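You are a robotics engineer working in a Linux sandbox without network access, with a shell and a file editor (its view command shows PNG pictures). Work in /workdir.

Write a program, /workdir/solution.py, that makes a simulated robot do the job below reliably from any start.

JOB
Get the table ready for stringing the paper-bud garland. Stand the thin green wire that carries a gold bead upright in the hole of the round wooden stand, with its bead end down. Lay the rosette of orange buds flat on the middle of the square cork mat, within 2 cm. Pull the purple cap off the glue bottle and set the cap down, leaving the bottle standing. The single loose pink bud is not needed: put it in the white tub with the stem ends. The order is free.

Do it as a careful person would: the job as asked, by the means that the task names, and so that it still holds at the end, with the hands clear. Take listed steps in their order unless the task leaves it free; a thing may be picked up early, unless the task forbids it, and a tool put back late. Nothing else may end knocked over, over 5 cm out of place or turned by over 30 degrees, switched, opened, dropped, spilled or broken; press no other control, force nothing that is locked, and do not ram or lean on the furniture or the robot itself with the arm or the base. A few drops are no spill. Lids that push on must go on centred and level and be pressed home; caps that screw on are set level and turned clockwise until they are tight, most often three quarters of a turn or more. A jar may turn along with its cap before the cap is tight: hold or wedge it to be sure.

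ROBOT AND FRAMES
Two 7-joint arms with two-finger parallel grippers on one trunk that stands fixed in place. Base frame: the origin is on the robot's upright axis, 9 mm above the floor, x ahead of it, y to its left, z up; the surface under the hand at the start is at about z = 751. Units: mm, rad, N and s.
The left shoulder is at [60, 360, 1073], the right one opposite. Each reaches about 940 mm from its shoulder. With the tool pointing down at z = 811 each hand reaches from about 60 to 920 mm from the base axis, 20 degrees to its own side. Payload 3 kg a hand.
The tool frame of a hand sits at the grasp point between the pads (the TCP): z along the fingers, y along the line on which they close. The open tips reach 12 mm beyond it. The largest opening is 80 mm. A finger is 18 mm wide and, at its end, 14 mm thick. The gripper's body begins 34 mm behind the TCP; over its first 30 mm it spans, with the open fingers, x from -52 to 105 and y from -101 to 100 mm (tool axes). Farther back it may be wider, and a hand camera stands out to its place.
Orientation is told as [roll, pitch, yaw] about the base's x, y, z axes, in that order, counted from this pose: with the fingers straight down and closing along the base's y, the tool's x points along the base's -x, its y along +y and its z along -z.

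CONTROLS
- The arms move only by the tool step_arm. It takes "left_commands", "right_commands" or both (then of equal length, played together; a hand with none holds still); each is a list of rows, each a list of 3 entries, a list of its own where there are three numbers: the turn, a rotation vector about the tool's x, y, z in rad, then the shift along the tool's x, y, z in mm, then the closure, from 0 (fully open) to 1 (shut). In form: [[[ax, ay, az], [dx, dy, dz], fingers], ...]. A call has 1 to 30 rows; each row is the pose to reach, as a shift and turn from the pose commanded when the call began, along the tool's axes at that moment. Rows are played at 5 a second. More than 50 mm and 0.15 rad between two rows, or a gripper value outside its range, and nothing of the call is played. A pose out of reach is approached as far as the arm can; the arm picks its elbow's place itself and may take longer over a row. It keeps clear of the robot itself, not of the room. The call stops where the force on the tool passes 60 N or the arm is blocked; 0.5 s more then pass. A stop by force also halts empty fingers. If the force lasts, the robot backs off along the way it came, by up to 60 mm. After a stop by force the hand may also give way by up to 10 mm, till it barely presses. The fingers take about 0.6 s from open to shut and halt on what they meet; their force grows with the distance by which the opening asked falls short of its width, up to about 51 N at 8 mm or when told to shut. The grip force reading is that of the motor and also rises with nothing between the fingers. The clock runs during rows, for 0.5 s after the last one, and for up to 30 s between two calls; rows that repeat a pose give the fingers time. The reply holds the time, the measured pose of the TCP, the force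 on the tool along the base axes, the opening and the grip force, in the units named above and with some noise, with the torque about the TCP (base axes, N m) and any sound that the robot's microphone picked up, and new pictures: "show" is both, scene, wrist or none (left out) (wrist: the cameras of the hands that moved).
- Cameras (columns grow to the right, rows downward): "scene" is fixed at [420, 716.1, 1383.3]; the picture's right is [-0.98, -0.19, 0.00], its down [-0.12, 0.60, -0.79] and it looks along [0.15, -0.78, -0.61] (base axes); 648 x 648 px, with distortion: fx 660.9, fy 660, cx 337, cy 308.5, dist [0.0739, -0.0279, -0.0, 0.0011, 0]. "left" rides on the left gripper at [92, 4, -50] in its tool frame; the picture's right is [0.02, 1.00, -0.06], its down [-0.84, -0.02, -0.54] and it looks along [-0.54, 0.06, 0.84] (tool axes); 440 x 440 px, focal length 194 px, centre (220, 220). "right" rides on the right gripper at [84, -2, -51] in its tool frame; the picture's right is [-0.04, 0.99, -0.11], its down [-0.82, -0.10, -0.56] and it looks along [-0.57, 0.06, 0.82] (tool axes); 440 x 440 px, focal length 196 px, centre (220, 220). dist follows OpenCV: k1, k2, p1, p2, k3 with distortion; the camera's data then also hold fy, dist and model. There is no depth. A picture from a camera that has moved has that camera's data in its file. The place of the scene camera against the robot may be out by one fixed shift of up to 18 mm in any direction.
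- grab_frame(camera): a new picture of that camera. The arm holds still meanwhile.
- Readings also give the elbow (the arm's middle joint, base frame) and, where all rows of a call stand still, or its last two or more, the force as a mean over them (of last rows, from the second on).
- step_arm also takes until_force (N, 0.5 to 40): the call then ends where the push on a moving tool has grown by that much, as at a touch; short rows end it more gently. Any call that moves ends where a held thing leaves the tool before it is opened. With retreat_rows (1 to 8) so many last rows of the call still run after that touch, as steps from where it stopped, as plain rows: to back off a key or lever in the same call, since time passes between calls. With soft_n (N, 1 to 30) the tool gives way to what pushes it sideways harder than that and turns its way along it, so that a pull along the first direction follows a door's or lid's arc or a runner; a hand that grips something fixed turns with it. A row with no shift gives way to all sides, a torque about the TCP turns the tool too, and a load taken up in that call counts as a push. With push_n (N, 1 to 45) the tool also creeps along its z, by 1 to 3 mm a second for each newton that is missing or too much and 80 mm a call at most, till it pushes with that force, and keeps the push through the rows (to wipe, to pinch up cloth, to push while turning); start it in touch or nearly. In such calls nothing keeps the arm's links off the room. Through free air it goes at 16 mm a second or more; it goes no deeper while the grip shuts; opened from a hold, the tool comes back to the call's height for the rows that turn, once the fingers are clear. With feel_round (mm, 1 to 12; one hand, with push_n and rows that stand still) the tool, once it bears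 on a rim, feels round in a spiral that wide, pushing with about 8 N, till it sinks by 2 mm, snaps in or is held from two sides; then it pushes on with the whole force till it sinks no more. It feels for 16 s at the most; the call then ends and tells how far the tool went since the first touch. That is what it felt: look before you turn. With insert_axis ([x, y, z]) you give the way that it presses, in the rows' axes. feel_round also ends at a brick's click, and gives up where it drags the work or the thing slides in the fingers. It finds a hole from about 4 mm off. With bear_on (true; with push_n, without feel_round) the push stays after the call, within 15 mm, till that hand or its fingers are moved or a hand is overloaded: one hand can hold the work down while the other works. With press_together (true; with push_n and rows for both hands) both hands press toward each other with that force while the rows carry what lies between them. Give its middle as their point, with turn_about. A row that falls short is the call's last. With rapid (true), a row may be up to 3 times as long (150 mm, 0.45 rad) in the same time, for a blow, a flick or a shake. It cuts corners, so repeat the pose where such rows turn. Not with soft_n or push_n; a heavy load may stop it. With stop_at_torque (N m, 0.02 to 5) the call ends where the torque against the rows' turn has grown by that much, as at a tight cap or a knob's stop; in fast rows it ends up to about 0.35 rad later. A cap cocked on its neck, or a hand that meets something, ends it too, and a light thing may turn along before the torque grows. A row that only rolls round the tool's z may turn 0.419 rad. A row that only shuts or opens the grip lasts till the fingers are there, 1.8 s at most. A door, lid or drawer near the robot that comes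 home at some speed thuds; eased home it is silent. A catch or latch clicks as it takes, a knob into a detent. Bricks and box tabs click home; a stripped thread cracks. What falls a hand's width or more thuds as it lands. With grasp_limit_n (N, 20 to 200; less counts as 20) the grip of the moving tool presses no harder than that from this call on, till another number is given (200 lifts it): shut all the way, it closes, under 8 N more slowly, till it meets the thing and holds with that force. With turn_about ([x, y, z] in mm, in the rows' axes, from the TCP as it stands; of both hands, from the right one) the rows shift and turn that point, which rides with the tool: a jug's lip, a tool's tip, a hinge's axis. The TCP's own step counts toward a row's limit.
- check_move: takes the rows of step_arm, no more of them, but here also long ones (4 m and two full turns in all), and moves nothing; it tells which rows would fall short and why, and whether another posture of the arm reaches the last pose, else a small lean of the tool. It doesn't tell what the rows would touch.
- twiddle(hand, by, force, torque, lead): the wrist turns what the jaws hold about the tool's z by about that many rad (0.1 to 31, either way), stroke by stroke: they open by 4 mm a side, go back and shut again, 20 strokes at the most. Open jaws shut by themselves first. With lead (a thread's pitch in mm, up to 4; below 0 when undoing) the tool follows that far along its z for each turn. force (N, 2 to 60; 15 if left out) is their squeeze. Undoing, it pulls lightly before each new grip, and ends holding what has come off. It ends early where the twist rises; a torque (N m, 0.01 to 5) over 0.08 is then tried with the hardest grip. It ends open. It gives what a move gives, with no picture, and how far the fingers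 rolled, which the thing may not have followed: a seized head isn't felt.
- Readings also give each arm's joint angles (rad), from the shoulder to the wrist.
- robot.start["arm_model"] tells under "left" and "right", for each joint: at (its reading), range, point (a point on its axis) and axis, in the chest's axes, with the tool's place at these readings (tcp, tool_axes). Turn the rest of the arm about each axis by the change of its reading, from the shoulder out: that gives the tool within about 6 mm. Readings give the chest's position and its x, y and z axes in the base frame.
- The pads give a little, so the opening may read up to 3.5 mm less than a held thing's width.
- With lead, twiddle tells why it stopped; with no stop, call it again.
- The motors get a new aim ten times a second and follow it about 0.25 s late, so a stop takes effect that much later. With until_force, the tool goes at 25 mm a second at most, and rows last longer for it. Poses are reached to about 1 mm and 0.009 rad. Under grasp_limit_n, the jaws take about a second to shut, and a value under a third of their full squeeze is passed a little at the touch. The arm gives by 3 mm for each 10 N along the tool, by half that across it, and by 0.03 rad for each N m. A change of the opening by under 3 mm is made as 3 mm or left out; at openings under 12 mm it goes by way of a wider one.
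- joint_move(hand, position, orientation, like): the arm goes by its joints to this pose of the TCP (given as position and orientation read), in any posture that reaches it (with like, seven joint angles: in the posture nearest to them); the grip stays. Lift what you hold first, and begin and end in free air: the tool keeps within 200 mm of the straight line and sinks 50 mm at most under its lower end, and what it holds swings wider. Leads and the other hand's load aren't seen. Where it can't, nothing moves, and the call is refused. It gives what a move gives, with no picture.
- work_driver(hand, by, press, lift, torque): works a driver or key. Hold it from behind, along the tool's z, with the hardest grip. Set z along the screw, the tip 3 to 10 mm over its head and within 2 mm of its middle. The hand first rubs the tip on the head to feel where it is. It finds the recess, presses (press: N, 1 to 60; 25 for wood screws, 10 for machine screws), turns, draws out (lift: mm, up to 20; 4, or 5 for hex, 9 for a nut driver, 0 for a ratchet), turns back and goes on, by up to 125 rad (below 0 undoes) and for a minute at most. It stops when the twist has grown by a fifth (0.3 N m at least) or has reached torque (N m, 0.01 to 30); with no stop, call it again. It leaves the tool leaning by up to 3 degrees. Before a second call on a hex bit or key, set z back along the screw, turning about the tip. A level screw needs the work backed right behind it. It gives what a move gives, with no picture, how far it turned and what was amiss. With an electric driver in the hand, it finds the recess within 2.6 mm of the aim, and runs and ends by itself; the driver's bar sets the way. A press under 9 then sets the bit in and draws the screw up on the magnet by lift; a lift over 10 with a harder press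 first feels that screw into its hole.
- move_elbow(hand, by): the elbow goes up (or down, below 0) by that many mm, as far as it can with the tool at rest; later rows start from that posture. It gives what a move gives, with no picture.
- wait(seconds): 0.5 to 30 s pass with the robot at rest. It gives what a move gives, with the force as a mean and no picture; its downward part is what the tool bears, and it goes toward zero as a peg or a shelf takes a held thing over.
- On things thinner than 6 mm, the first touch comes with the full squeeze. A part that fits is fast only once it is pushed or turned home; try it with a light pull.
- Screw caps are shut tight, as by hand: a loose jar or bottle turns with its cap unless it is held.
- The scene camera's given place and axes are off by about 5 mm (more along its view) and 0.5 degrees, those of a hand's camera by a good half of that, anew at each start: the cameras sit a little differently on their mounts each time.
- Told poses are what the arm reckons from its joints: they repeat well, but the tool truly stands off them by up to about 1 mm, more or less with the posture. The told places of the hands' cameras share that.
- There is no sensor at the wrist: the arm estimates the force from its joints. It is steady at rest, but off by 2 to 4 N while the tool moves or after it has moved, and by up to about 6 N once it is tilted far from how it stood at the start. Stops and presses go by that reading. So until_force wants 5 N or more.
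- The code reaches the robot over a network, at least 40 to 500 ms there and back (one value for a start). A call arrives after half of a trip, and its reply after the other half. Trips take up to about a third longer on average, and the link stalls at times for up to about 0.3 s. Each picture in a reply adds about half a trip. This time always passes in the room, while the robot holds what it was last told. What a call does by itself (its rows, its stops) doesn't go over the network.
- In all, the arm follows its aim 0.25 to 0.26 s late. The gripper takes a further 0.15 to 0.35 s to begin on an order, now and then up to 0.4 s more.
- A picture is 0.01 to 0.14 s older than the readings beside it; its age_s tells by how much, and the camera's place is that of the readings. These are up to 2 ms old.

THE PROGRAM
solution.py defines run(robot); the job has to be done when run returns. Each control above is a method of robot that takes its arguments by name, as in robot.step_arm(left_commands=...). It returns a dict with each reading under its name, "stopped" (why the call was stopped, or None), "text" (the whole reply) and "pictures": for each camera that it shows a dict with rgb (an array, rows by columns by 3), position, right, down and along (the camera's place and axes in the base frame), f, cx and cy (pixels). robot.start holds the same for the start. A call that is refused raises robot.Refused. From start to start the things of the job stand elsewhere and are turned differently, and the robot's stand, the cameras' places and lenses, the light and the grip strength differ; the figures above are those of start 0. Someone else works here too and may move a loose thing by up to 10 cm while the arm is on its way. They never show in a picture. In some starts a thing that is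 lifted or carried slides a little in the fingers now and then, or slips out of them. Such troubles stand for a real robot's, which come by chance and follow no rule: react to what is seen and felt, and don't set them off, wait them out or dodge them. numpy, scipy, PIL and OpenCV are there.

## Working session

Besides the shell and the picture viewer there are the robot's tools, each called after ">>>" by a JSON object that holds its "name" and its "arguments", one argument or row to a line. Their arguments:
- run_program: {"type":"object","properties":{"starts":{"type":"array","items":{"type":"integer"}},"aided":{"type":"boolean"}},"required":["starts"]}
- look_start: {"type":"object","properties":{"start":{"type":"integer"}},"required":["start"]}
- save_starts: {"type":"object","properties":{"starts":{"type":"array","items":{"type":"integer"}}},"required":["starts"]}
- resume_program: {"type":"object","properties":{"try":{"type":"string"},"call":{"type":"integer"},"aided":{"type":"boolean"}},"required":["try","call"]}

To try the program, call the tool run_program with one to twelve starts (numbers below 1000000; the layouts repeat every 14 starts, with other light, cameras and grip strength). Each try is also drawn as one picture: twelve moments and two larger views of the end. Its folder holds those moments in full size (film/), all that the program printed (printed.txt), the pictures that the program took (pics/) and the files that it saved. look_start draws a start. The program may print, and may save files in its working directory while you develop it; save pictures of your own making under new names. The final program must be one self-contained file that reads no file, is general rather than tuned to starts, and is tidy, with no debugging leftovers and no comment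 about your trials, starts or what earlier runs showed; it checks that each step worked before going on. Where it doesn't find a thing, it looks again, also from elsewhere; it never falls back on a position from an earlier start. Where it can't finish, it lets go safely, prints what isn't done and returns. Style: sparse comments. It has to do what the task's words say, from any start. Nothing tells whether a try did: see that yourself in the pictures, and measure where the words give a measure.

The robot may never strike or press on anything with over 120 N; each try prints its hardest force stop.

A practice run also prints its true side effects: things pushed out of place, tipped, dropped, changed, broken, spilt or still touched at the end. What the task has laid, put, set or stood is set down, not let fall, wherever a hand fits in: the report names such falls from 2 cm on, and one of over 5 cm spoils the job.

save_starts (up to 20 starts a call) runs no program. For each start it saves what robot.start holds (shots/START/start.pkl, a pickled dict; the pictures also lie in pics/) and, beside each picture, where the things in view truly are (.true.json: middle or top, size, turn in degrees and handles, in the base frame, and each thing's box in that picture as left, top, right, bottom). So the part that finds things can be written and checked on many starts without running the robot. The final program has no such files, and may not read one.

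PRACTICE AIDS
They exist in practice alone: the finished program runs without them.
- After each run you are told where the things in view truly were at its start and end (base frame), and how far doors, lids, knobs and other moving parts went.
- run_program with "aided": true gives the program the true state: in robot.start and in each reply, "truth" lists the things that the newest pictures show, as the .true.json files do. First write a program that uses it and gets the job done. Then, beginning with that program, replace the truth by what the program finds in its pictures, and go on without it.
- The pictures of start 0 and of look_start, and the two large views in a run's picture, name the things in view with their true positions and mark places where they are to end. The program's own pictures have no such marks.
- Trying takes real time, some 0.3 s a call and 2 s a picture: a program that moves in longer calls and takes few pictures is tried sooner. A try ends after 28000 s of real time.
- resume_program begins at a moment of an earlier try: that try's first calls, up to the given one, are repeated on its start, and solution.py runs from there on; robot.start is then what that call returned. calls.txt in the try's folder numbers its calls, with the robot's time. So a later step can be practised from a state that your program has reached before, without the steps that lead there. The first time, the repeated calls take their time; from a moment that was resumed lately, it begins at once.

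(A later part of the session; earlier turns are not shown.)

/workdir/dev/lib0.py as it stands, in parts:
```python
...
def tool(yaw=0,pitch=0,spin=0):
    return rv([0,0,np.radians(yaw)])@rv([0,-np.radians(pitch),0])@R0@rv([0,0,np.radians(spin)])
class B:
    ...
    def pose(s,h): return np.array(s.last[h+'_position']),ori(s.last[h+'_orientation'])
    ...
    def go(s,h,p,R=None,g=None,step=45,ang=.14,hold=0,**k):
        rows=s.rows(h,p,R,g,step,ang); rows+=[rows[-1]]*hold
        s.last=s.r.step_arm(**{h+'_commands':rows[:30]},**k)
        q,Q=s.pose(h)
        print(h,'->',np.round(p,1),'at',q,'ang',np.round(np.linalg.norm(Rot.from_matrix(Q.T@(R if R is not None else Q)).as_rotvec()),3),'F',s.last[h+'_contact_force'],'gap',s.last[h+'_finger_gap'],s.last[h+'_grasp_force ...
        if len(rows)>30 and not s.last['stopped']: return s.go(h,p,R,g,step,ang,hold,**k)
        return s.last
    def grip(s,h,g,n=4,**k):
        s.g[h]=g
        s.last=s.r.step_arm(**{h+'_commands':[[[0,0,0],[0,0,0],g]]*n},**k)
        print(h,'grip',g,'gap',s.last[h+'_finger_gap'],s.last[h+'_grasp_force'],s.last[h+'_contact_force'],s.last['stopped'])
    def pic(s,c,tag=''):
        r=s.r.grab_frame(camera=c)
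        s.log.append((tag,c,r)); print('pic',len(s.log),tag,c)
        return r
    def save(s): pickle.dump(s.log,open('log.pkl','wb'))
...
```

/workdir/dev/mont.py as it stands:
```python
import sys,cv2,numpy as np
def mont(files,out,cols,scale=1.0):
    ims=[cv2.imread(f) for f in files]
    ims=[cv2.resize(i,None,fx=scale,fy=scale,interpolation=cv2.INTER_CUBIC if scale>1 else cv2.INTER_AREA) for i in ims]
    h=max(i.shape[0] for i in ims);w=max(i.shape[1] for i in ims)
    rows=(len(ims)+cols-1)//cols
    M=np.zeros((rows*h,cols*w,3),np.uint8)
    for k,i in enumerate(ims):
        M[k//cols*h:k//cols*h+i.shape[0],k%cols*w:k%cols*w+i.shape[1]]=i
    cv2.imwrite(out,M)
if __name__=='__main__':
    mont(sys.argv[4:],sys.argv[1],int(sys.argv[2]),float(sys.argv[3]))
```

View /workdir/view/a.png

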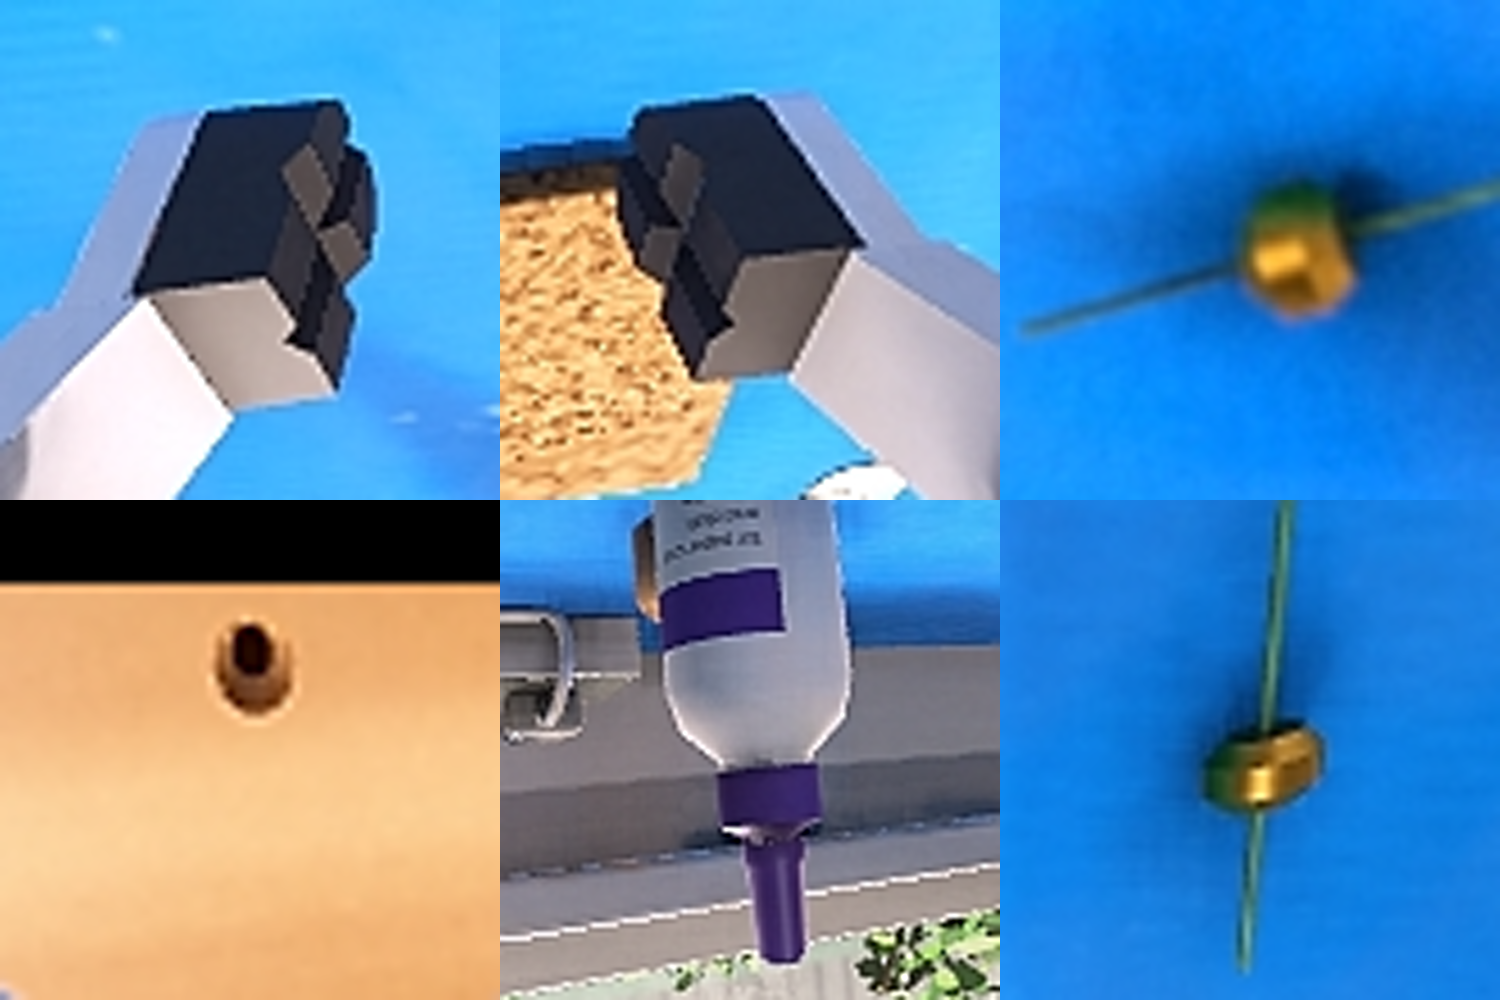

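```bash
cd /workdir; cat > dev/tab2.py <<'E'
import json,sys,pickle,glob,collections
import numpy as np
names=collections.Counter()
L={}
for s in range(20):
    D=L.setdefault(s%14,{})
    for c in('scene','left','right'):
        for t in json.load(open(f'shots/{s}/pics/000_{c}.true.json'))['things']:
            if 'centre' in t:
                if t['name']=='bud rosette' and t['foot_top_z'][0]>D.get('white tub',{'foot_top_z':[999]})['foot_top_z'][0]+1: continue
                D.setdefault(t['name'],t); names[t['name']]+=1
print(names)
for k,D in L.items():
    print(k,*[(n[:10],[int(v) for v in D[n]['centre'][:2]]) for n in('desk fan vanes','steel tray','cork mat','glue bottle','wire stand','awl') if n in D])
pickle.dump(L,open('dev/layouts.pkl','wb'))
for s in range(20):
    st=pickle.load(open(f'shots/{s}/start.pkl','rb'))
    from scipy.spatial.transform import Rotation as Rot
    o=[]
    for h in('left','right'):
        R=Rot.from_euler('xyz',st[h+'_orientation']).as_matrix()@np.diag([-1,1,-1.]);p=st['pictures'][h]
        o+=[np.round(R.T@(p['position']-st[h+'_position'])),np.round(R.T@p['along'],2),p['f'],'dist' in p]
    print(s,*o, st['pictures']['scene']['f'],st['pictures']['scene'].get('model'))
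E
python3 dev/tab2.py; python3 dev/mont.py view/a.png 4 1.1 shots/{1,2,3,4,5,6,7,8,9,10,12,13}/pics/000_right.png
```

```text
Counter({'medium-stemmed paper bud': 99, 'white card disc': 63, 'garland wire': 60, 'wire stand': 60, 'bud rosette': 60, 'glue bottle': 60, 'dyed paper bud': 60, 'white tub': 60, 'awl': 57, 'glue cap': 57, 'short-stemmed paper bud': 42, 'cork mat': 39, 'long-stemmed paper bud': 36, 'printed card disc': 27, 'steel tray': 21, 'desk fan vanes': 18, 'desk fan speed dial': 6, 'steel dish': 3})
0 ('desk fan v', [970, -326]) ('steel tray', [857, -234]) ('cork mat', [670, -25]) ('glue bottl', [809, -97]) ('wire stand', [920, -63]) ('awl', [618, -356])
1 ('cork mat', [612, 15]) ('glue bottl', [749, -305]) ('wire stand', [857, 15]) ('awl', [588, -311])
2 ('desk fan v', [944, -368]) ('steel tray', [835, -272]) ('cork mat', [672, -60]) ('glue bottl', [717, -255]) ('wire stand', [912, -39]) ('awl', [639, -398])
3 ('cork mat', [670, 22]) ('glue bottl', [672, -166]) ('wire stand', [825, -27]) ('awl', [660, -308])
4 ('steel tray', [891, -231]) ('cork mat', [690, -24]) ('glue bottl', [643, -230]) ('wire stand', [915, 20]) ('awl', [661, -370])
5 ('desk fan v', [948, -179]) ('steel tray', [824, -105]) ('cork mat', [617, 85]) ('glue bottl', [493, -19]) ('wire stand', [585, -78]) ('awl', [550, -246])
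6 ('cork mat', [620, -48]) ('glue bottl', [704, -327]) ('wire stand', [686, -168]) ('awl', [644, -368])
7 ('glue bottl', [470, -207]) ('wire stand', [793, -48]) ('awl', [472, -431])
8 ('cork mat', [573, -63]) ('glue bottl', [562, -259]) ('wire stand', [892, 59]) ('awl', [496, -387])
9 ('desk fan v', [916, -408]) ('steel tray', [809, -310]) ('cork mat', [630, -95]) ('glue bottl', [520, -74]) ('wire stand', [604, -267]) ('awl', [562, -418])
10 ('cork mat', [687, 11]) ('glue bottl', [612, -124]) ('wire stand', [938, 143]) ('awl', [657, -317])
11 ('desk fan v', [905, -287]) ('steel tray', [790, -199]) ('glue bottl', [600, -110]) ('wire stand', [843, -60]) ('awl', [554, -329])
12 ('glue bottl', [752, -287]) ('wire stand', [851, 52]) ('awl', [661, -258])
13 ('desk fan v', [807, -386]) ('glue bottl', [807, -136]) ('wire stand', [516, -205])
0 [ 93.   4. -50.] [-0.54  0.06  0.84] 194.3 False [ 84.  -2. -50.] [-0.57  0.06  0.82] 196.5 False 660.9 radial
1 [ 90.   4. -49.] [-0.53  0.03  0.85] 185.8 False [ 93.   6. -52.] [-0.59 -0.01  0.81] 194.3 False 650.7 radial
2 [ 87.   1. -50.] [-0.61  0.02  0.79] 210.0 False [ 84.   3. -47.] [-0.53 -0.05  0.85] 198.6 False 613.0 radial
3 [ 88.   5. -54.] [-0.62  0.05  0.78] 211.1 False [ 85.  -6. -50.] [-0.61  0.03  0.79] 203.2 False 681.6 radial
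4 [ 88.   2. -50.] [-0.56 -0.03  0.82] 177.5 False [ 85.  -2. -48.] [-0.63  0.05  0.78] 182.4 False 755.1 radial
5 [ 92.  -5. -51.] [-0.55  0.05  0.83] 173.3 False [ 83.  -6. -47.] [-0.5  -0.04  0.87] 175.6 False 865.8 radial
6 [ 86.   2. -51.] [-0.63 -0.06  0.78] 190.4 False [ 87.   5. -47.] [-0.6  -0.01  0.8 ] 204.1 False 700.2 radial
7 [ 85.  -4. -48.] [-0.54  0.05  0.84] 194.1 False [ 83.   2. -48.] [-0.62 -0.06  0.78] 167.6 False 610.6 radial
8 [ 93.   1. -53.] [-0.6   0.04  0.8 ] 171.8 False [ 90.  -4. -48.] [-0.57 -0.02  0.82] 172.1 False 532.0 radial
9 [ 95.   2. -53.] [-0.54  0.04  0.84] 179.4 False [ 85.   0. -48.] [-0.52  0.05  0.85] 203.0 False 627.4 radial
10 [ 84.   3. -51.] [-0.55 -0.02  0.83] 209.6 False [ 88.   4. -48.] [-0.52 -0.04  0.85] 182.5 False 622.1 radial
11 [ 93.   1. -54.] [-0.61  0.01  0.8 ] 169.0 False [ 91.   3. -49.] [-0.59 -0.02  0.81] 180.3 False 627.1 radial
12 [ 86.  -5. -48.] [-0.54 -0.03  0.84] 179.0 False [ 93.  -6. -52.] [-0.63 -0.01  0.78] 167.6 False 662.5 radial
13 [ 92.   3. -52.] [-0.59 -0.03  0.8 ] 174.3 False [ 91.  -3. -50.] [-0.61 -0.05  0.79] 187.3 False 574.0 radial
14 [ 91.   4. -53.] [-0.58 -0.07  0.81] 176.4 False [ 94.   1. -53.] [-0.63  0.01  0.78] 194.4 False 622.1 radial
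15 [ 90.  -1. -53.] [-0.49 -0.01  0.87] 181.7 False [ 83.   3. -49.] [-0.49 -0.05  0.87] 200.0 False 619.1 radial
16 [ 85.  -2. -51.] [-0.5  -0.    0.86] 183.7 False [ 90.   2. -47.] [-0.63 -0.05  0.78] 209.5 False 677.9 radial
17 [ 89.  -4. -53.] [-0.5  -0.06  0.86] 167.5 False [ 91.   0. -52.] [-0.52  0.07  0.85] 191.0 False 743.6 radial
18 [ 92.  -1. -50.] [-0.59 -0.01  0.81] 179.4 False [ 90.   3. -53.] [-0.61 -0.05  0.79] 181.3 False 612.4 radial
19 [ 85.   4. -51.] [-0.49  0.01  0.87] 192.3 False [ 83.   5. -49.] [-0.59 -0.03  0.81] 196.0 False 717.6 radial
```

View /workdir/view/a.png

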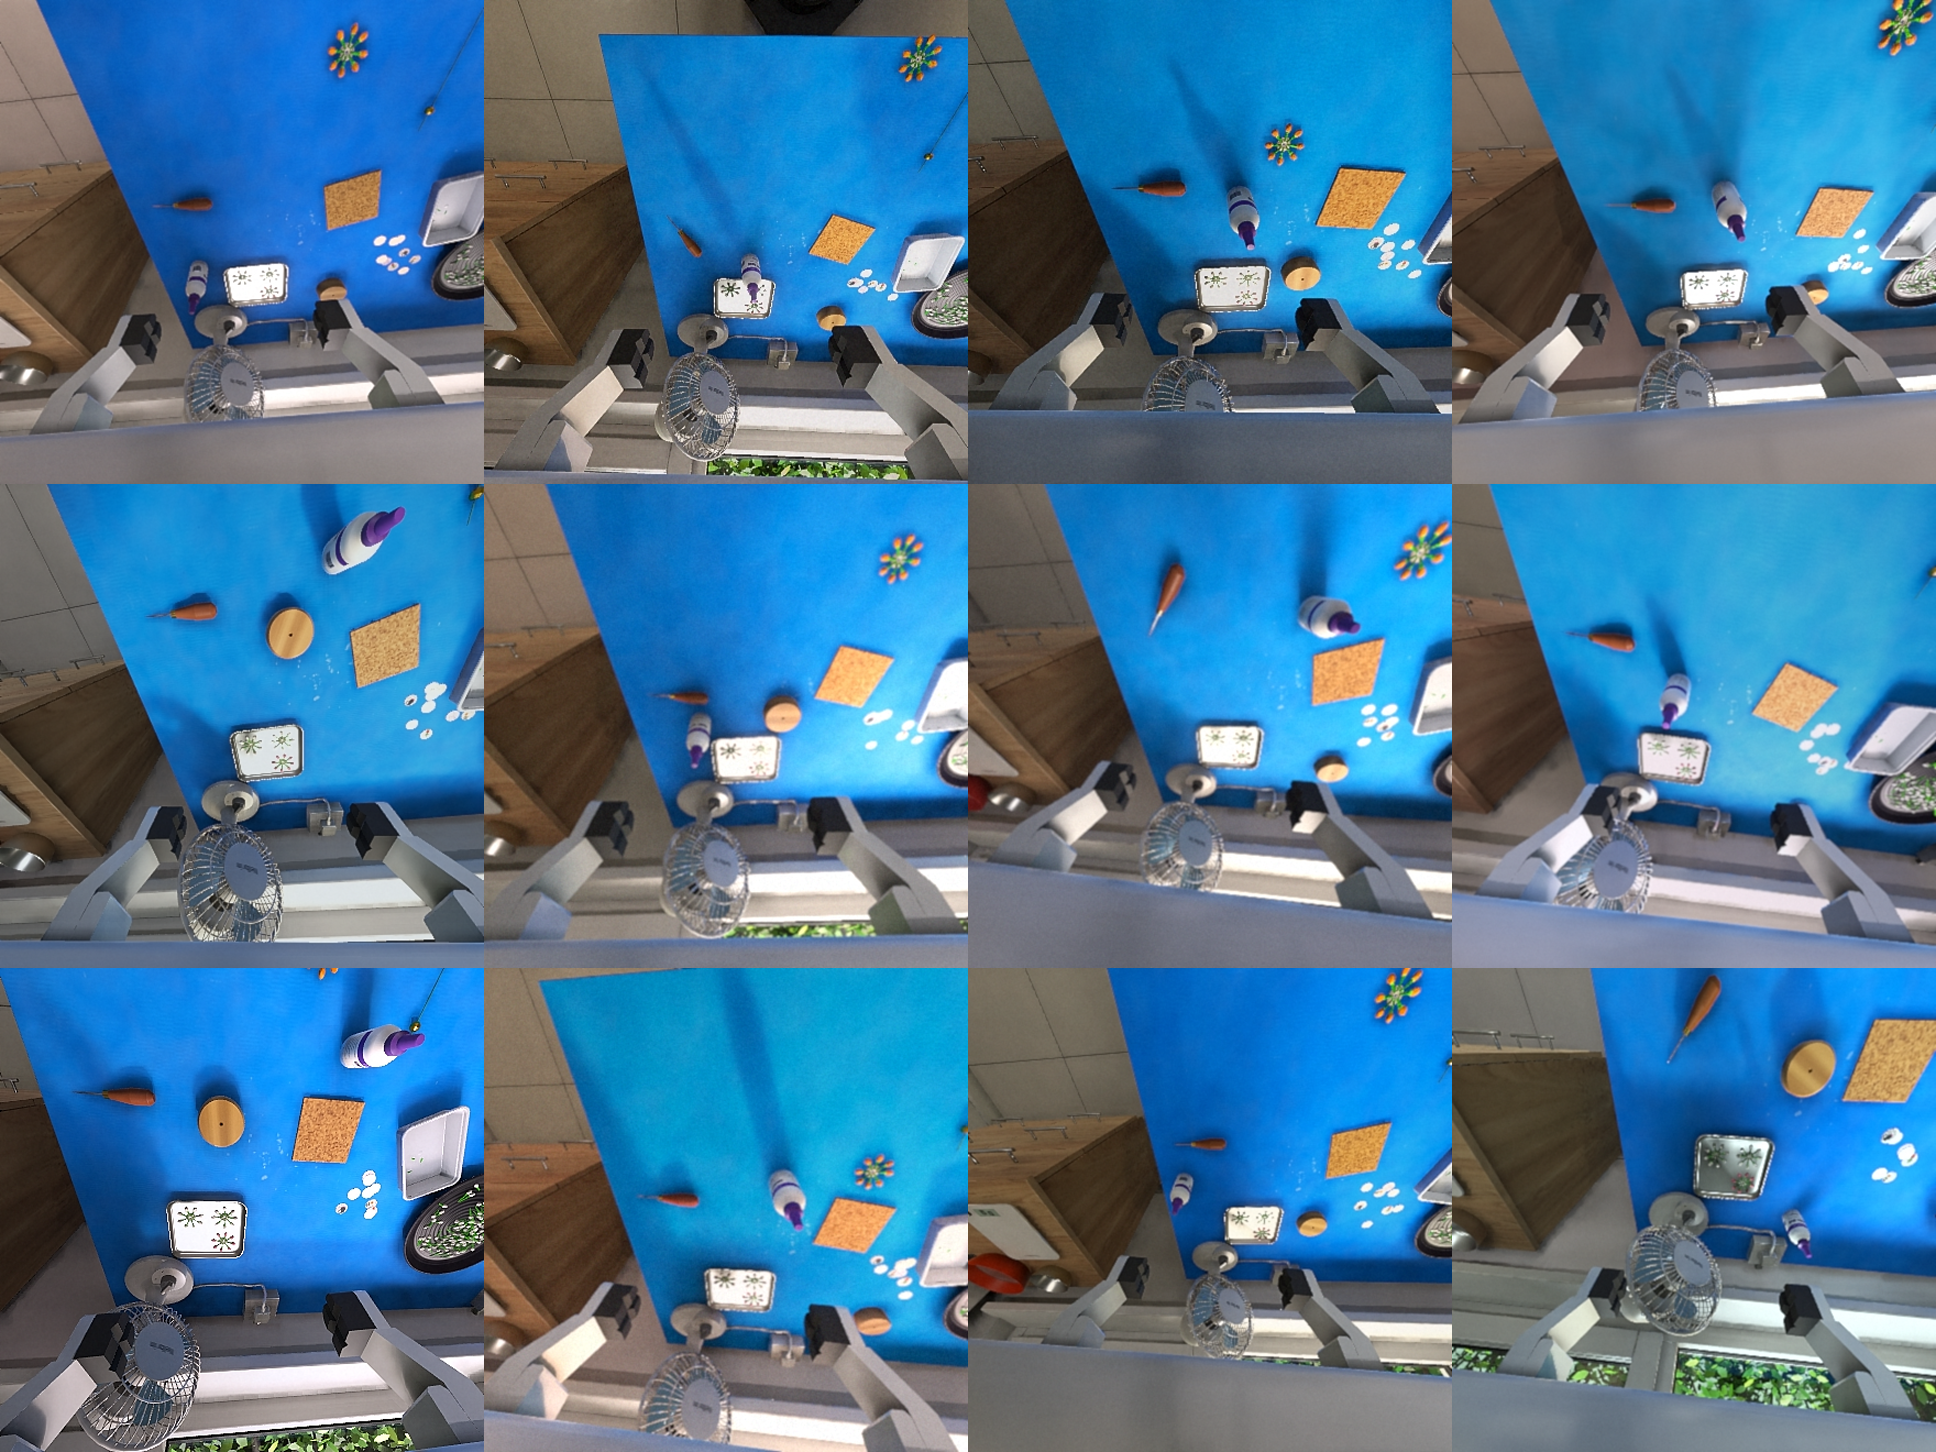

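```bash
cd /workdir; cat > dev/kin.py <<'E'
class Arm:
    def __init__(s, model, chest):
        s.at = np.array(model['at']); s.lo, s.hi = np.array(model['range']).T
        s.point = np.array(model['point']) + chest; s.axis = np.array(model['axis'])
        s.axis /= np.linalg.norm(s.axis, axis=1)[:, None]
        s.tcp = np.array(model['tcp']) + chest
        s.axes = Rot.from_matrix(np.array(model['tool_axes']).T).as_matrix()
        s.K = [np.cross(np.eye(3), a) for a in s.axis]
    def fk(s, q):
        q = np.atleast_2d(q); n = len(q)
        R = np.tile(np.eye(3), (n, 1, 1)); t = np.zeros((n, 3)); P = []; A = []
        for j in range(7):
            p = R @ s.point[j] + t
            P.append(p); A.append(R @ s.axis[j])
            d = (q[:, j] - s.at[j])[:, None, None]
            R = R @ (np.eye(3) + np.sin(d) * s.K[j] + (1 - np.cos(d)) * s.K[j] @ s.K[j])
            t = p - R @ s.point[j]
        return R @ s.tcp + t, R @ s.axes, np.stack(P, 1), np.stack(A, 1)
    def ik(s, p, R, seed, it=60):
        n = len(p); q = np.broadcast_to(seed, (n, 7)).copy()
        mid = np.array([0, .3, 0, 1.6, 0, 1.2, -.8])
        for k in range(it):
            c, Q, P, A = s.fk(q)
            e = np.c_[(p - c) / 300, Rot.from_matrix(R @ Q.transpose(0, 2, 1)).as_rotvec()]
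            J = np.concatenate([np.cross(A, c[:, None] - P) / 300, A], 2).transpose(0, 2, 1)
            Ji = J.transpose(0, 2, 1) @ np.linalg.inv(J @ J.transpose(0, 2, 1) + (0.02 if k<it-15 else 0.002) * np.eye(6))
            pull = np.zeros((n, 7)); pull[:, 2] = -0.15 * q[:, 2]
            pull += 0.6 * (np.maximum(0, s.lo + .35 - q) - np.maximum(0, q - s.hi + .35))
            if k >= it - 12: pull *= 0
            dq = (Ji @ (e - (J @ pull[..., None])[..., 0])[..., None])[..., 0] + pull
            dq /= np.maximum(1, np.abs(dq).max(1) / .35)[:, None]
            q = np.clip(q + dq, s.lo + .03, s.hi - .03)
        c, Q, _, _ = s.fk(q)
        err = np.linalg.norm(p - c, axis=1) + 100 * Rot.from_matrix(R @ Q.transpose(0, 2, 1)).magnitude()
        return q, err
E
cat dev/lib0.py dev/kin.py - > dev/t1.py <<'E'
st=pickle.load(open('shots/0/start.pkl','rb'))
A={h:Arm(st['arm_model'][h],np.array(st['chest position'])) for h in('left','right')}
for tag,c,r in pickle.load(open('runs/002_start0/log.pkl','rb'))[:1]: print(r['pictures'].keys())
print(A['right'].fk([0.229, 1.141, 0.183, 0.895, -0.269, 0.337, 0.105])[0], A['left'].fk([0.833, 0.485, -0.239, 2.26, 0.276, 0.419, 1.941])[0])
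def best(h,p,R):
    a=A[h]; seeds=[np.array([0,.5,0,2,q5,.8,q7]) for q5 in(-1.2,0,1.2) for q7 in(-2.6,-.8,1)]
    q,e=a.ik(np.tile(p,(9,1)).astype(float),np.tile(R,(9,1,1)),np.array(seeds))
    m=np.minimum(q-a.lo,a.hi-q).min(1)-abs(q[:,2])*.05-(e>1)*10-(abs(q[:,4])>2.2)*5
    i=m.argmax(); return q[i],e[i]
for xy in[(493,-19),(612,-124),(562,-259),(643,-230)]:
  print('bottle',xy)
  for yaw in(-30,-45,-60,-75,-90,-110):
    t=time.time();q,e=best('left',[*xy,760+56],tool(yaw,85,180)); q2,e2=best('right',[*xy,760+120],tool(yaw+180,25,0))
    print(' ',yaw,np.round(q,2),round(e,1),'|',np.round(q2,2),round(e2,1))
print(time.time()-t)
for h,xy in[('right',(477,67)),('left',(477,67)),('right',(302,-11)),('left',(353,48))]:
    print('wire',h,xy,[ (np.round(x,2)) for x in best(h,[*xy,770],tool(0,35,180))])
for h,xy,yaw in[('left',(903,25),-22),('right',(908,-67),19),('right',(516,-205),19),('right',(516,-205),60),('right',(604,-267),10)]:
    print('stand',h,xy,[ (np.round(x,2)) for x in best(h,[*xy,870],tool(yaw,55,0))])
E
python3 dev/t1.py
```

```text
dict_keys(['left'])
[[920.12612254 -62.7827526  951.28811098]] [[510.20815757  75.48494574 790.95230766]]
bottle (493, -19)
  -30 [ 1.16  0.62 -0.3   2.39 -2.76  1.28  0.11] 0.0 | [ 0.56  0.39  0.    2.05  0.47  0.97 -2.37] 0.0
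  -45 [-0.    1.01  0.49  2.67 -0.36 -0.55 -3.62] 384.1 | [ 0.57  0.35  0.    2.12  0.58  0.85 -2.21] 0.0
  -60 [ 0.31  0.62  0.23  2.37  2.59  1.27 -0.03] 0.0 | [ 0.58  0.32  0.    2.2   0.69  0.72 -2.06] 0.0
  -75 [0.33 0.64 0.14 2.29 2.24 1.28 0.12] 0.0 | [ 0.61  0.29  0.    2.26  0.8   0.58 -1.9 ] 0.0
  -90 [0.4  0.69 0.02 2.18 1.94 1.37 0.26] 0.0 | [ 0.65  0.27  0.    2.32  0.91  0.44 -1.73] 0.0
  -110 [0.35 0.78 0.01 1.97 1.55 1.48 0.39] 0.0 | [ 0.72  0.26  0.01  2.36  1.01  0.24 -1.46] 0.0
bottle (612, -124)
  -30 [ 1.06  0.87 -0.3   1.82 -2.76  0.96  0.05] 0.0 | [ 0.22  0.56  0.11  1.77  0.29  1.13 -2.46] 0.0
  -45 [ 0.33  1.22  0.4   1.86 -0.25 -0.55 -3.48] 238.9 | [ 0.31  0.51 -0.    1.85  0.45  1.04 -2.33] 0.0
  -60 [0.49 0.85 0.15 1.81 2.61 1.   0.14] 0.0 | [ 0.31  0.47 -0.    1.94  0.55  0.91 -2.17] 0.0
  -75 [0.46 0.89 0.12 1.74 2.24 1.06 0.33] 0.0 | [ 0.32  0.43 -0.    2.02  0.65  0.78 -2.  ] 0.0
  -90 [0.5  0.95 0.02 1.62 1.96 1.22 0.52] 0.0 | [ 0.35  0.4  -0.    2.09  0.74  0.63 -1.83] 0.0
  -110 [0.44 1.11 0.02 1.33 1.58 1.43 0.71] 0.0 | [ 0.4   0.37 -0.    2.17  0.85  0.43 -1.57] 0.0
bottle (562, -259)
  -30 [ 1.02  0.99 -0.07  1.51 -2.55  0.9  -0.29] 0.0 | [ 0.12  0.36 -0.    2.08  0.29  1.08 -2.69] 0.0
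  -45 [ 1.44  1.59 -0.82  1.37  0.48 -0.55 -2.5 ] 106.0 | [ 0.11  0.33 -0.    2.14  0.4   1.   -2.53] 0.0
  -60 [ 0.56  1.02  0.35  1.53  2.78  0.8  -0.08] 0.0 | [ 0.1   0.29 -0.    2.21  0.51  0.9  -2.37] 0.0
  -75 [0.71 1.   0.12 1.5  2.45 0.9  0.31] 0.0 | [ 0.1   0.25 -0.    2.28  0.63  0.79 -2.22] 0.0
  -90 [0.73 1.05 0.02 1.41 2.13 1.05 0.55] 0.0 | [ 0.12  0.22 -0.    2.35  0.75  0.66 -2.07] 0.0
  -110 [0.66 1.21 0.02 1.14 1.73 1.27 0.78] 0.0 | [ 0.17  0.19 -0.    2.42  0.92  0.48 -1.87] 0.0
bottle (643, -230)
  -30 [ 0.98  1.08 -0.19  1.34 -2.63  0.76 -0.18] 0.0 | [ 0.06  0.58  0.1   1.73  0.23  1.2  -2.59] 0.0
  -45 [ 0.83  1.47 -0.07  1.09  0.04 -0.55 -3.1 ] 116.6 | [ 0.13  0.54 -0.    1.8   0.38  1.11 -2.45] 0.0
  -60 [0.59 1.09 0.21 1.34 2.64 0.75 0.16] 0.0 | [ 0.12  0.49 -0.    1.89  0.48  1.   -2.29] 0.0
  -75 [0.63 1.11 0.09 1.29 2.28 0.88 0.48] 0.0 | [ 0.13  0.45 -0.    1.97  0.58  0.87 -2.12] 0.0
  -90 [0.63 1.19 0.02 1.16 1.98 1.06 0.7 ] 0.0 | [ 0.15  0.41 -0.    2.05  0.68  0.73 -1.95] 0.0
  -110 [0.57 1.52 0.01 0.6  1.61 1.33 1.03] 0.0 | [ 0.19  0.37 -0.01  2.14  0.8   0.53 -1.72] 0.0
0.027953386306762695
wire right (477, 67) [array([ 0.81,  0.63, -0.  ,  2.05, -1.55,  0.43, -0.88]), np.float64(0.0)]
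wire left (477, 67) [array([ 0.61,  0.49, -0.01,  2.29, -2.02,  0.36, -0.58]), np.float64(0.0)]
wire right (302, -11) [array([ 1.02,  0.37,  0.  ,  2.53, -1.75,  0.52, -0.43]), np.float64(0.0)]
wire left (353, 48) [array([ 0.86,  0.37, -0.  ,  2.52, -1.93,  0.48, -0.41]), np.float64(0.0)]
stand left (903, 25) [array([ 0.41,  1.32, -0.03,  0.87,  0.2 , -0.  , -0.16]), np.float64(0.0)]
stand right (908, -67) [array([ 0.3 ,  1.26,  0.01,  0.98, -0.21, -0.06,  0.19]), np.float64(0.0)]
stand right (516, -205) [array([-1.43,  1.4 ,  1.27,  2.67, -2.77,  0.87,  1.43]), np.float64(0.0)]
stand right (516, -205) [array([ 0.18,  0.17,  0.  ,  2.56,  1.96,  0.74, -2.67]), np.float64(0.0)]
stand right (604, -267) [array([-1.28,  1.07,  1.25,  2.41, -2.71,  0.69,  1.76]), np.float64(0.0)]
```

```bash
cd /workdir; cat > dev/lib1.py <<'E'
class C(B):
    def __init__(s,robot):
        super().__init__(robot)
        st=robot.start
        if 'arm_model' not in st: st=pickle.load(open('/workdir/shots/0/start.pkl','rb'))
        s.A={h:Arm(st['arm_model'][h],np.array(st['chest position'])) for h in('left','right')}
    def q(s,h): return np.array(s.last[h+'_joint angles'])
    def best(s,h,p,R,std=False):
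        a=s.A[h]; seeds=[np.array([0,.5,0,2,q5,.8,q7]) for q5 in(-1.5,0,1.5) for q7 in(-2.6,-.8,1)]
        q,e=a.ik(np.tile(p,(9,1)).astype(float),np.tile(R,(9,1,1)),np.array(seeds))
        m=np.minimum(np.minimum(q-a.lo,a.hi-q).min(1),.4)-abs(q[:,2])*.2-(e>1)*10-abs(q-s.q(h)).sum(1)*.03
        i=m.argmax(); print('  ik',np.round(q[i],2),round(e[i],1)); return q[i]
    def swing(s,h,p,R,**k):
        q1=s.best(h,p,R); q0=s.q(h); a=s.A[h]
        P,Q,_,_=a.fk(q0+np.linspace(0,1,200)[:,None]*(q1-q0))
        c=np.r_[0,np.cumsum(np.maximum(np.linalg.norm(np.diff(P,axis=0),axis=1)/42,Rot.from_matrix(Q[1:]@Q[:-1].transpose(0,2,1)).magnitude()/.12))]
        n=int(np.ceil(c[-1])); idx=[min(199,np.searchsorted(c,c[-1]*(i+1)/n)) for i in range(n)]
        print('  path rows',n,'min z',P[:,2].min().round())
        while idx:
            p0,R0_=s.pose(h); part,idx=idx[:18],idx[18:]
            rows=[[list(Rot.from_matrix(R0_.T@Q[i]).as_rotvec()),list(R0_.T@(P[i]-p0)),s.g[h]] for i in part]
            s.last=s.r.step_arm(**{h+'_commands':rows},**k)
            print('  swing at',s.pose(h)[0],'want',P[part[-1]].round(1),s.last['stopped'],s.q(h),s.last['t'])
        s.go(h,p,R)
E
cat dev/lib0.py dev/kin.py dev/lib1.py - > solution.py <<'E'
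def run(robot):
    b=C(robot); z=766; h='left'
    w=np.array([486,52,770.]); yaw=4
    u=np.array([np.cos(np.radians(yaw)),np.sin(np.radians(yaw)),0])
    R=tool(yaw,35,180)
    G=w-30*u; G[2]=z
    corner=np.array([-9,0,12.])
    p=G-R@corner
    b.go('right',[560,-200,z+150],tool(60)); 
    b.go('right',[560,-400,z+300],tool())
    b.swing(h,p+[0,0,150],R); b.pic(h,'above')
    b.grip(h,.7)
    b.go(h,p+[0,0,60],R); b.pic(h,'above')
    for i in range(3): b.go(h,p+[0,0,12],R)
    b.pic(h,'low')
    b.go(h,p+[0,0,-8],R,step=2,until_force=5); print(b.last['text'])
    b.last=robot.wait(seconds=.5); print(b.last[h+'_position'],b.last[h+'_contact_force'])
    b.pic(h,'touch'); b.pic('scene')
    b.grip(h,1); b.pic(h,'shut')
    b.go(h,b.pose(h)[0]+[0,0,30],R,step=10); b.pic(h,'lift')
    b.go(h,b.pose(h)[0]+[0,0,180],R); b.pic(h,'lift')
    Ri=tool(-21.7,55,0); H=np.array([915,20,z+28.])
    pi=H+[0,0,100+10]-Ri@corner
    b.swing(h,pi+[-60,24,70],Ri); b.pic(h,'far')
    for i in range(3): b.go(h,pi,Ri)
    b.pic(h,'over'); b.pic('scene')
    for d in([.5,0,0],[0,.5,0],[0,0,.5],[-.3,-.3,0],[0,0,0]):
        b.go(h,pi+d,Ri)
    print(robot.check_move(left_commands=b.rows(h,pi+[0,0,-32],Ri,step=4))['text'])
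    b.save()
E
```

```text
(no output)
```

>>> {"name": "run_program", "arguments": {
  "starts": [4]
}}

```text
start 4: the program ran to its end; ended at 43 s after 38 calls; force stops 0; side effects: garland wire is still touched; picture: runs/003_start4/film.png
truly, at the start (base frame, mm): garland wire middle [486.0, 52.0, 770.0], turned -86.0 degrees; wire stand middle [915.0, 20.0, 780.0], turned -117.0 degrees; bud rosette middle [449.0, -54.0, 770.0], turned 6.0 degrees; cork mat top [690.0, -24.0, 772.0], turned -98.0 degrees; glue bottle middle [643.0, -230.0, 828.0], turned 83.0 degrees; dyed paper bud middle [601.0, 242.0, 769.0], turned -126.0 degrees; white tub middle [713.0, 152.0, 782.0], turned -90.0 degrees; glue cap middle [643.0, -230.0, 882.0], turned 83.0 degrees; awl middle [661.0, -370.0, 774.0], turned -88.0 degrees; bud rosette middle [864.0, -265.0, 774.0], turned -71.0 degrees; bud rosette middle [860.0, -199.0, 774.0], turned -88.0 degrees; cork mat middle [690.0, -24.0, 769.0], turned -95.0 degrees; medium-stemmed paper bud middle [762.0, 302.0, 774.0], turned 62.0 degrees; steel tray middle [891.0, -231.0, 773.0], turned -88.0 degrees; long-stemmed paper bud middle [782.0, 287.0, 774.0], turned -12.0 degrees; medium-stemmed paper bud middle [786.0, 294.0, 774.0], turned -32.0 degrees
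truly, at the end (base frame, mm): garland wire middle [912.0, 23.0, 875.0], turned 68.0 degrees; wire stand middle [915.0, 20.0, 780.0], turned -117.0 degrees; bud rosette middle [449.0, -54.0, 770.0], turned 6.0 degrees; cork mat top [690.0, -24.0, 772.0], turned -98.0 degrees; glue bottle middle [643.0, -230.0, 828.0], turned 83.0 degrees; dyed paper bud middle [601.0, 242.0, 769.0], turned -126.0 degrees; white tub middle [713.0, 152.0, 782.0], turned -90.0 degrees; printed card disc middle [840.0, 51.0, 767.0], turned -77.0 degrees; white card disc middle [830.0, 46.0, 767.0], turned -97.0 degrees; printed card disc middle [834.0, 77.0, 767.0], turned -71.0 degrees; printed card disc middle [814.0, 62.0, 767.0], turned -43.0 degrees; printed card disc middle [834.0, 106.0, 767.0], turned -88.0 degrees; white card disc middle [852.0, 139.0, 767.0], turned -102.0 degrees; white card disc middle [782.0, 90.0, 767.0], turned -88.0 degrees; white card disc middle [740.0, 59.0, 767.0], turned -71.0 degrees; cork mat middle [690.0, -24.0, 769.0], turned -95.0 degrees
s: [[1.0, 0.0, 0.0], [0.0, 1.0, 0.0], [0.0, 0.0, 1.0]]
stopped in row 9 (left hand): the force on the tool changed by as much as was asked; the commanded pose now lies on the row's line, as far along as the tool got
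[456.6, 49.9, 781.9] [1.4, 1.9, 0.9]
pic 4 touch left
pic 5  scene
left grip 1 gap 0.0 20.1 [1.4, 1.7, 0.4] None
pic 6 shut left
left -> [456.6  49.9 812. ] at [456.3  49.6 812.1] ang 0.008 F [2.3, -0.4, 1.4] gap 0.0 19.9 stop None q [0.421, 0.368, 0.243, 2.384, -1.775, 0.466, -0.77]
pic 7 lift left
left -> [456.3  49.6 992.1] at [455.4  50.5 992.4] ang 0.004 F [1.0, 1.0, 0.2] gap 0.0 20.2 stop None q [0.408, -0.134, 0.284, 2.545, -0.99, 0.452, -1.525]
pic 8 lift left
  ik [ 0.4   0.82  0.04  1.49  0.42 -0.15 -0.41] 0.0
  path rows 24 min z 974.0
  swing at [ 752.1   -9.6 1003.7] want [ 751.8   -9.4 1003.1] None [ 0.339  0.585  0.155  1.763 -0.124 -0.003 -0.545] 32.0
  swing at [841.   50.  974.3] want [841.1  49.5 973.5] None [ 0.387  0.819  0.019  1.517  0.173 -0.155 -0.171] 33.9
left -> [841.1  49.5 973.5] at [841.1  49.6 973.1] ang 0.006 F [3.2, 0.1, 1.1] gap 0.0 20.4 stop None q [0.389, 0.822, 0.017, 1.515, 0.171, -0.157, -0.173]
pic 9 far left
left -> [901.1  25.5 903.5] at [900.7  25.  903.1] ang 0.004 F [2.9, -1.2, -0.4] gap 0.0 20.5 stop None q [0.41, 1.213, -0.026, 0.977, 0.161, -0.007, -0.129]
left -> [901.1  25.5 903.5] at [901.4  25.7 903. ] ang 0.007 F [2.9, -0.2, -0.3] gap 0.0 20.0 stop None q [0.419, 1.218, -0.045, 0.97, 0.168, -0.005, -0.115]
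left -> [901.1  25.5 903.5] at [900.7  24.8 904.2] ang 0.002 F [3.0, -1.1, -0.4] gap 0.0 20.3 stop None q [0.408, 1.211, -0.026, 0.979, 0.161, -0.009, -0.131]
pic 10 over left
pic 11  scene
left -> [901.6  25.5 903.5] at [902.   25.8 902.2] ang 0.003 F [2.5, -0.5, -1.0] gap 0.0 20.2 stop None q [0.407, 1.22, -0.026, 0.965, 0.161, -0.002, -0.131]
left -> [901.1  26.  903.5] at [900.7  26.7 904.8] ang 0.001 F [2.5, -0.2, -0.6] gap 0.0 20.2 stop None q [0.405, 1.208, -0.023, 0.984, 0.161, -0.01, -0.133]
left -> [901.1  25.5 904. ] at [901.2  25.3 903.9] ang 0.001 F [2.2, -0.2, -0.8] gap 0.0 19.9 stop None q [0.408, 1.215, -0.026, 0.974, 0.161, -0.005, -0.131]
left -> [900.8  25.2 903.5] at [900.6  25.1 903.5] ang 0.009 F [2.6, 0.6, -1.7] gap 0.0 20.3 stop None q [0.412, 1.215, -0.031, 0.979, 0.166, -0.016, -0.122]
left -> [901.1  25.5 903.5] at [901.6  25.4 902.9] ang 0.005 F [3.3, -0.2, -0.7] gap 0.0 20.1 stop None q [0.407, 1.216, -0.024, 0.969, 0.159, -0.003, -0.133]
every row is in reach
```

```bash
cd /workdir; R=$(ls -d runs/* | tail -1); cat $R/printed.txt | cut -c1-220 | head -60;  python3 dev/mont.py view/a.png 4 1.1 $(ls $R/pics/*left.png | grep -v 000_ )
```

```text
right -> [ 560 -200  916] at [ 560.3 -199.7  915.5] ang 0.004 F [-1.2, -2.0, 1.0] gap 80.0 0.0 stop None q [0.148, 0.168, 0.162, 2.3, -0.047, 0.677, -0.703]
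right -> [ 560 -400 1066] at [ 559.5 -400.9 1066.2] ang 0.003 F [-0.2, -2.5, -1.2] gap 80.0 0.1 stop None q [-0.054, -0.133, -0.028, 2.236, -0.003, 1.035, -0.079]
  ik [ 0.66  0.03  0.    2.51 -1.28  0.41 -1.24] 0.0
  path rows 26 min z 931.0
  swing at [540.7 105.7 992. ] want [541.9 106.2 992.2] None [ 0.342  0.009  0.22   2.36  -0.923  0.637 -0.798] 8.7
  swing at [456.8  49.8 931.1] want [456.6  49.9 931. ] None [ 0.394  0.03   0.278  2.51  -1.281  0.426 -1.246] 10.9
left -> [456.6  49.9 931. ] at [457.3  50.1 931.3] ang 0.006 F [2.6, 0.7, 0.8] gap 80.0 0.1 stop None q [0.393, 0.03, 0.278, 2.51, -1.278, 0.424, -1.248]
pic 1 above left
left grip 0.7 gap 24.6 0.1 [2.6, 0.7, 1.2] None
left -> [456.6  49.9 841. ] at [456.2  48.8 841.6] ang 0.008 F [1.7, 0.7, 1.7] gap 24.6 0.1 stop None q [0.415, 0.284, 0.25, 2.419, -1.689, 0.45, -0.848]
pic 2 above left
left -> [456.6  49.9 793. ] at [457.5  50.8 792.6] ang 0.003 F [0.7, 0.9, 1.5] gap 24.6 0.0 stop None q [0.426, 0.426, 0.237, 2.358, -1.838, 0.487, -0.707]
left -> [456.6  49.9 793. ] at [455.7  49.9 792.5] ang 0.007 F [1.9, 1.8, 1.1] gap 24.6 0.1 stop None q [0.431, 0.424, 0.241, 2.361, -1.831, 0.497, -0.702]
left -> [456.6  49.9 793. ] at [457.4  49.8 793.5] ang 0.004 F [1.8, 2.1, 0.7] gap 24.6 0.1 stop None q [0.429, 0.424, 0.239, 2.36, -1.836, 0.492, -0.709]
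pic 3 low left
left -> [456.6  49.9 773. ] at [456.6  49.9 781.9] ang 0.005 F [1.1, 2.1, 1.5] gap 24.6 0.2 stop stopped in row 9 (left hand): the force on the tool changed by as much as was asked; the commanded pose now lies on the row
t: 21.0
left_position: [456.6, 49.9, 781.9]
left_orientation: [-0.002, 0.612, -3.077]
left_contact_force: [1.1, 2.1, 1.5]
left_moment: [-0.26, 0.31, -0.08]
left_finger_gap: 24.6
left_grasp_force: 0.2
left_joint angles: [0.431, 0.457, 0.237, 2.344, -1.871, 0.501, -0.674]
left_elbow: [243.9, 254.0, 1321.0]
right_position: [559.2, -400.7, 1066.0]
right_orientation: [-0.002, -0.002, 0.002]
right_contact_force: [-0.7, -1.0, 1.0]
right_moment: [0.17, -0.04, 0.14]
right_finger_gap: 80.0
right_grasp_force: 0.1
right_joint angles: [-0.054, -0.133, -0.026, 2.236, -0.005, 1.035, -0.079]
right_elbow: [99.9, -364.0, 1397.0]
left joints allow a turn about the tool's z of: [2.967, -2.793]
chest position: [-0.0, -0.1, 1072.9]
chest axes: [[1.0, 0.0, 0.0], [0.0, 1.0, 0.0], [0.0, 0.0, 1.0]]
stopped in row 9 (left hand): the force on the tool changed by as much as was asked; the commanded pose now lies on the row's line, as far along as the tool got
[456.6, 49.9, 781.9] [1.4, 1.9, 0.9]
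pic 4 touch left
pic 5  scene
left grip 1 gap 0.0 20.1 [1.4, 1.7, 0.4] None
pic 6 shut left
left -> [456.6  49.9 812. ] at [456.3  49.6 812.1] ang 0.008 F [2.3, -0.4, 1.4] gap 0.0 19.9 stop None q [0.421, 0.368, 0.243, 2.384, -1.775, 0.466, -0.77]
pic 7 lift left
left -> [456.3  49.6 992.1] at [455.4  50.5 992.4] ang 0.004 F [1.0, 1.0, 0.2] gap 0.0 20.2 stop None q [0.408, -0.134, 0.284, 2.545, -0.99, 0.452, -1.525]
pic 8 lift left
  ik [ 0.4   0.82  0.04  1.49  0.42 -0.15 -0.41] 0.0
  path rows 24 min z 974.0
  swing at [ 752.1   -9.6 1003.7] want [ 751.8   -9.4 1003.1] None [ 0.339  0.585  0.155  1.763 -0.124 -0.003 -0.545] 32.0
  swing at [841.   50.  974.3] want [841.1  49.5 973.5] None [ 0.387  0.819  0.019  1.517  0.173 -0.155 -0.171] 33.9
left -> [841.1  49.5 973.5] at [841.1  49.6 973.1] ang 0.006 F [3.2, 0.1, 1.1] gap 0.0 20.4 stop None q [0.389, 0.822, 0.017, 1.515, 0.171, -0.157, -0.173]
pic 9 far left
left -> [901.1  25.5 903.5] at [900.7  25.  903.1] ang 0.004 F [2.9, -1.2, -0.4] gap 0.0 20.5 stop None q [0.41, 1.213, -0.026, 0.977, 0.161, -0.007, -0.129]
left -> [901.1  25.5 903.5] at [901.4  25.7 903. ] ang 0.007 F [2.9, -0.2, -0.3] gap 0.0 20.0 stop None q [0.419, 1.218, -0.045, 0.97, 0.168, -0.005, -0.115]
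left -> [901.1  25.5 903.5] at [900.7  24.8 904.2] ang 0.002 F [3.0, -1.1, -0.4] gap 0.0 20.3 stop None q [0.408, 1.211, -0.026, 0.979, 0.161, -0.009, -0.131]
pic 10 over left
pic 11  scene
left -> [901.6  25.5 903.5] at [902.   25.8 902.2] ang 0.003 F [2.5, -0.5, -1.0] gap 0.0 20.2 stop None q [0.407, 1.22, -0.026, 0.965, 0.161, -0.002, -0.131]
left -> [901.1  26.  903.5] at [900.7  26.7 904.8] ang 0.001 F [2.5, -0.2, -0.6] gap 0.0 20.2 stop None q [0.405, 1.208, -0.023, 0.984, 0.161, -0.01, -0.133]
left -> [901.1  25.5 904. ] at [901.2  25.3 903.9] ang 0.001 F [2.2, -0.2, -0.8] gap 0.0 19.9 stop None q [0.408, 1.215, -0.026, 0.974, 0.161, -0.005, -0.131]
```

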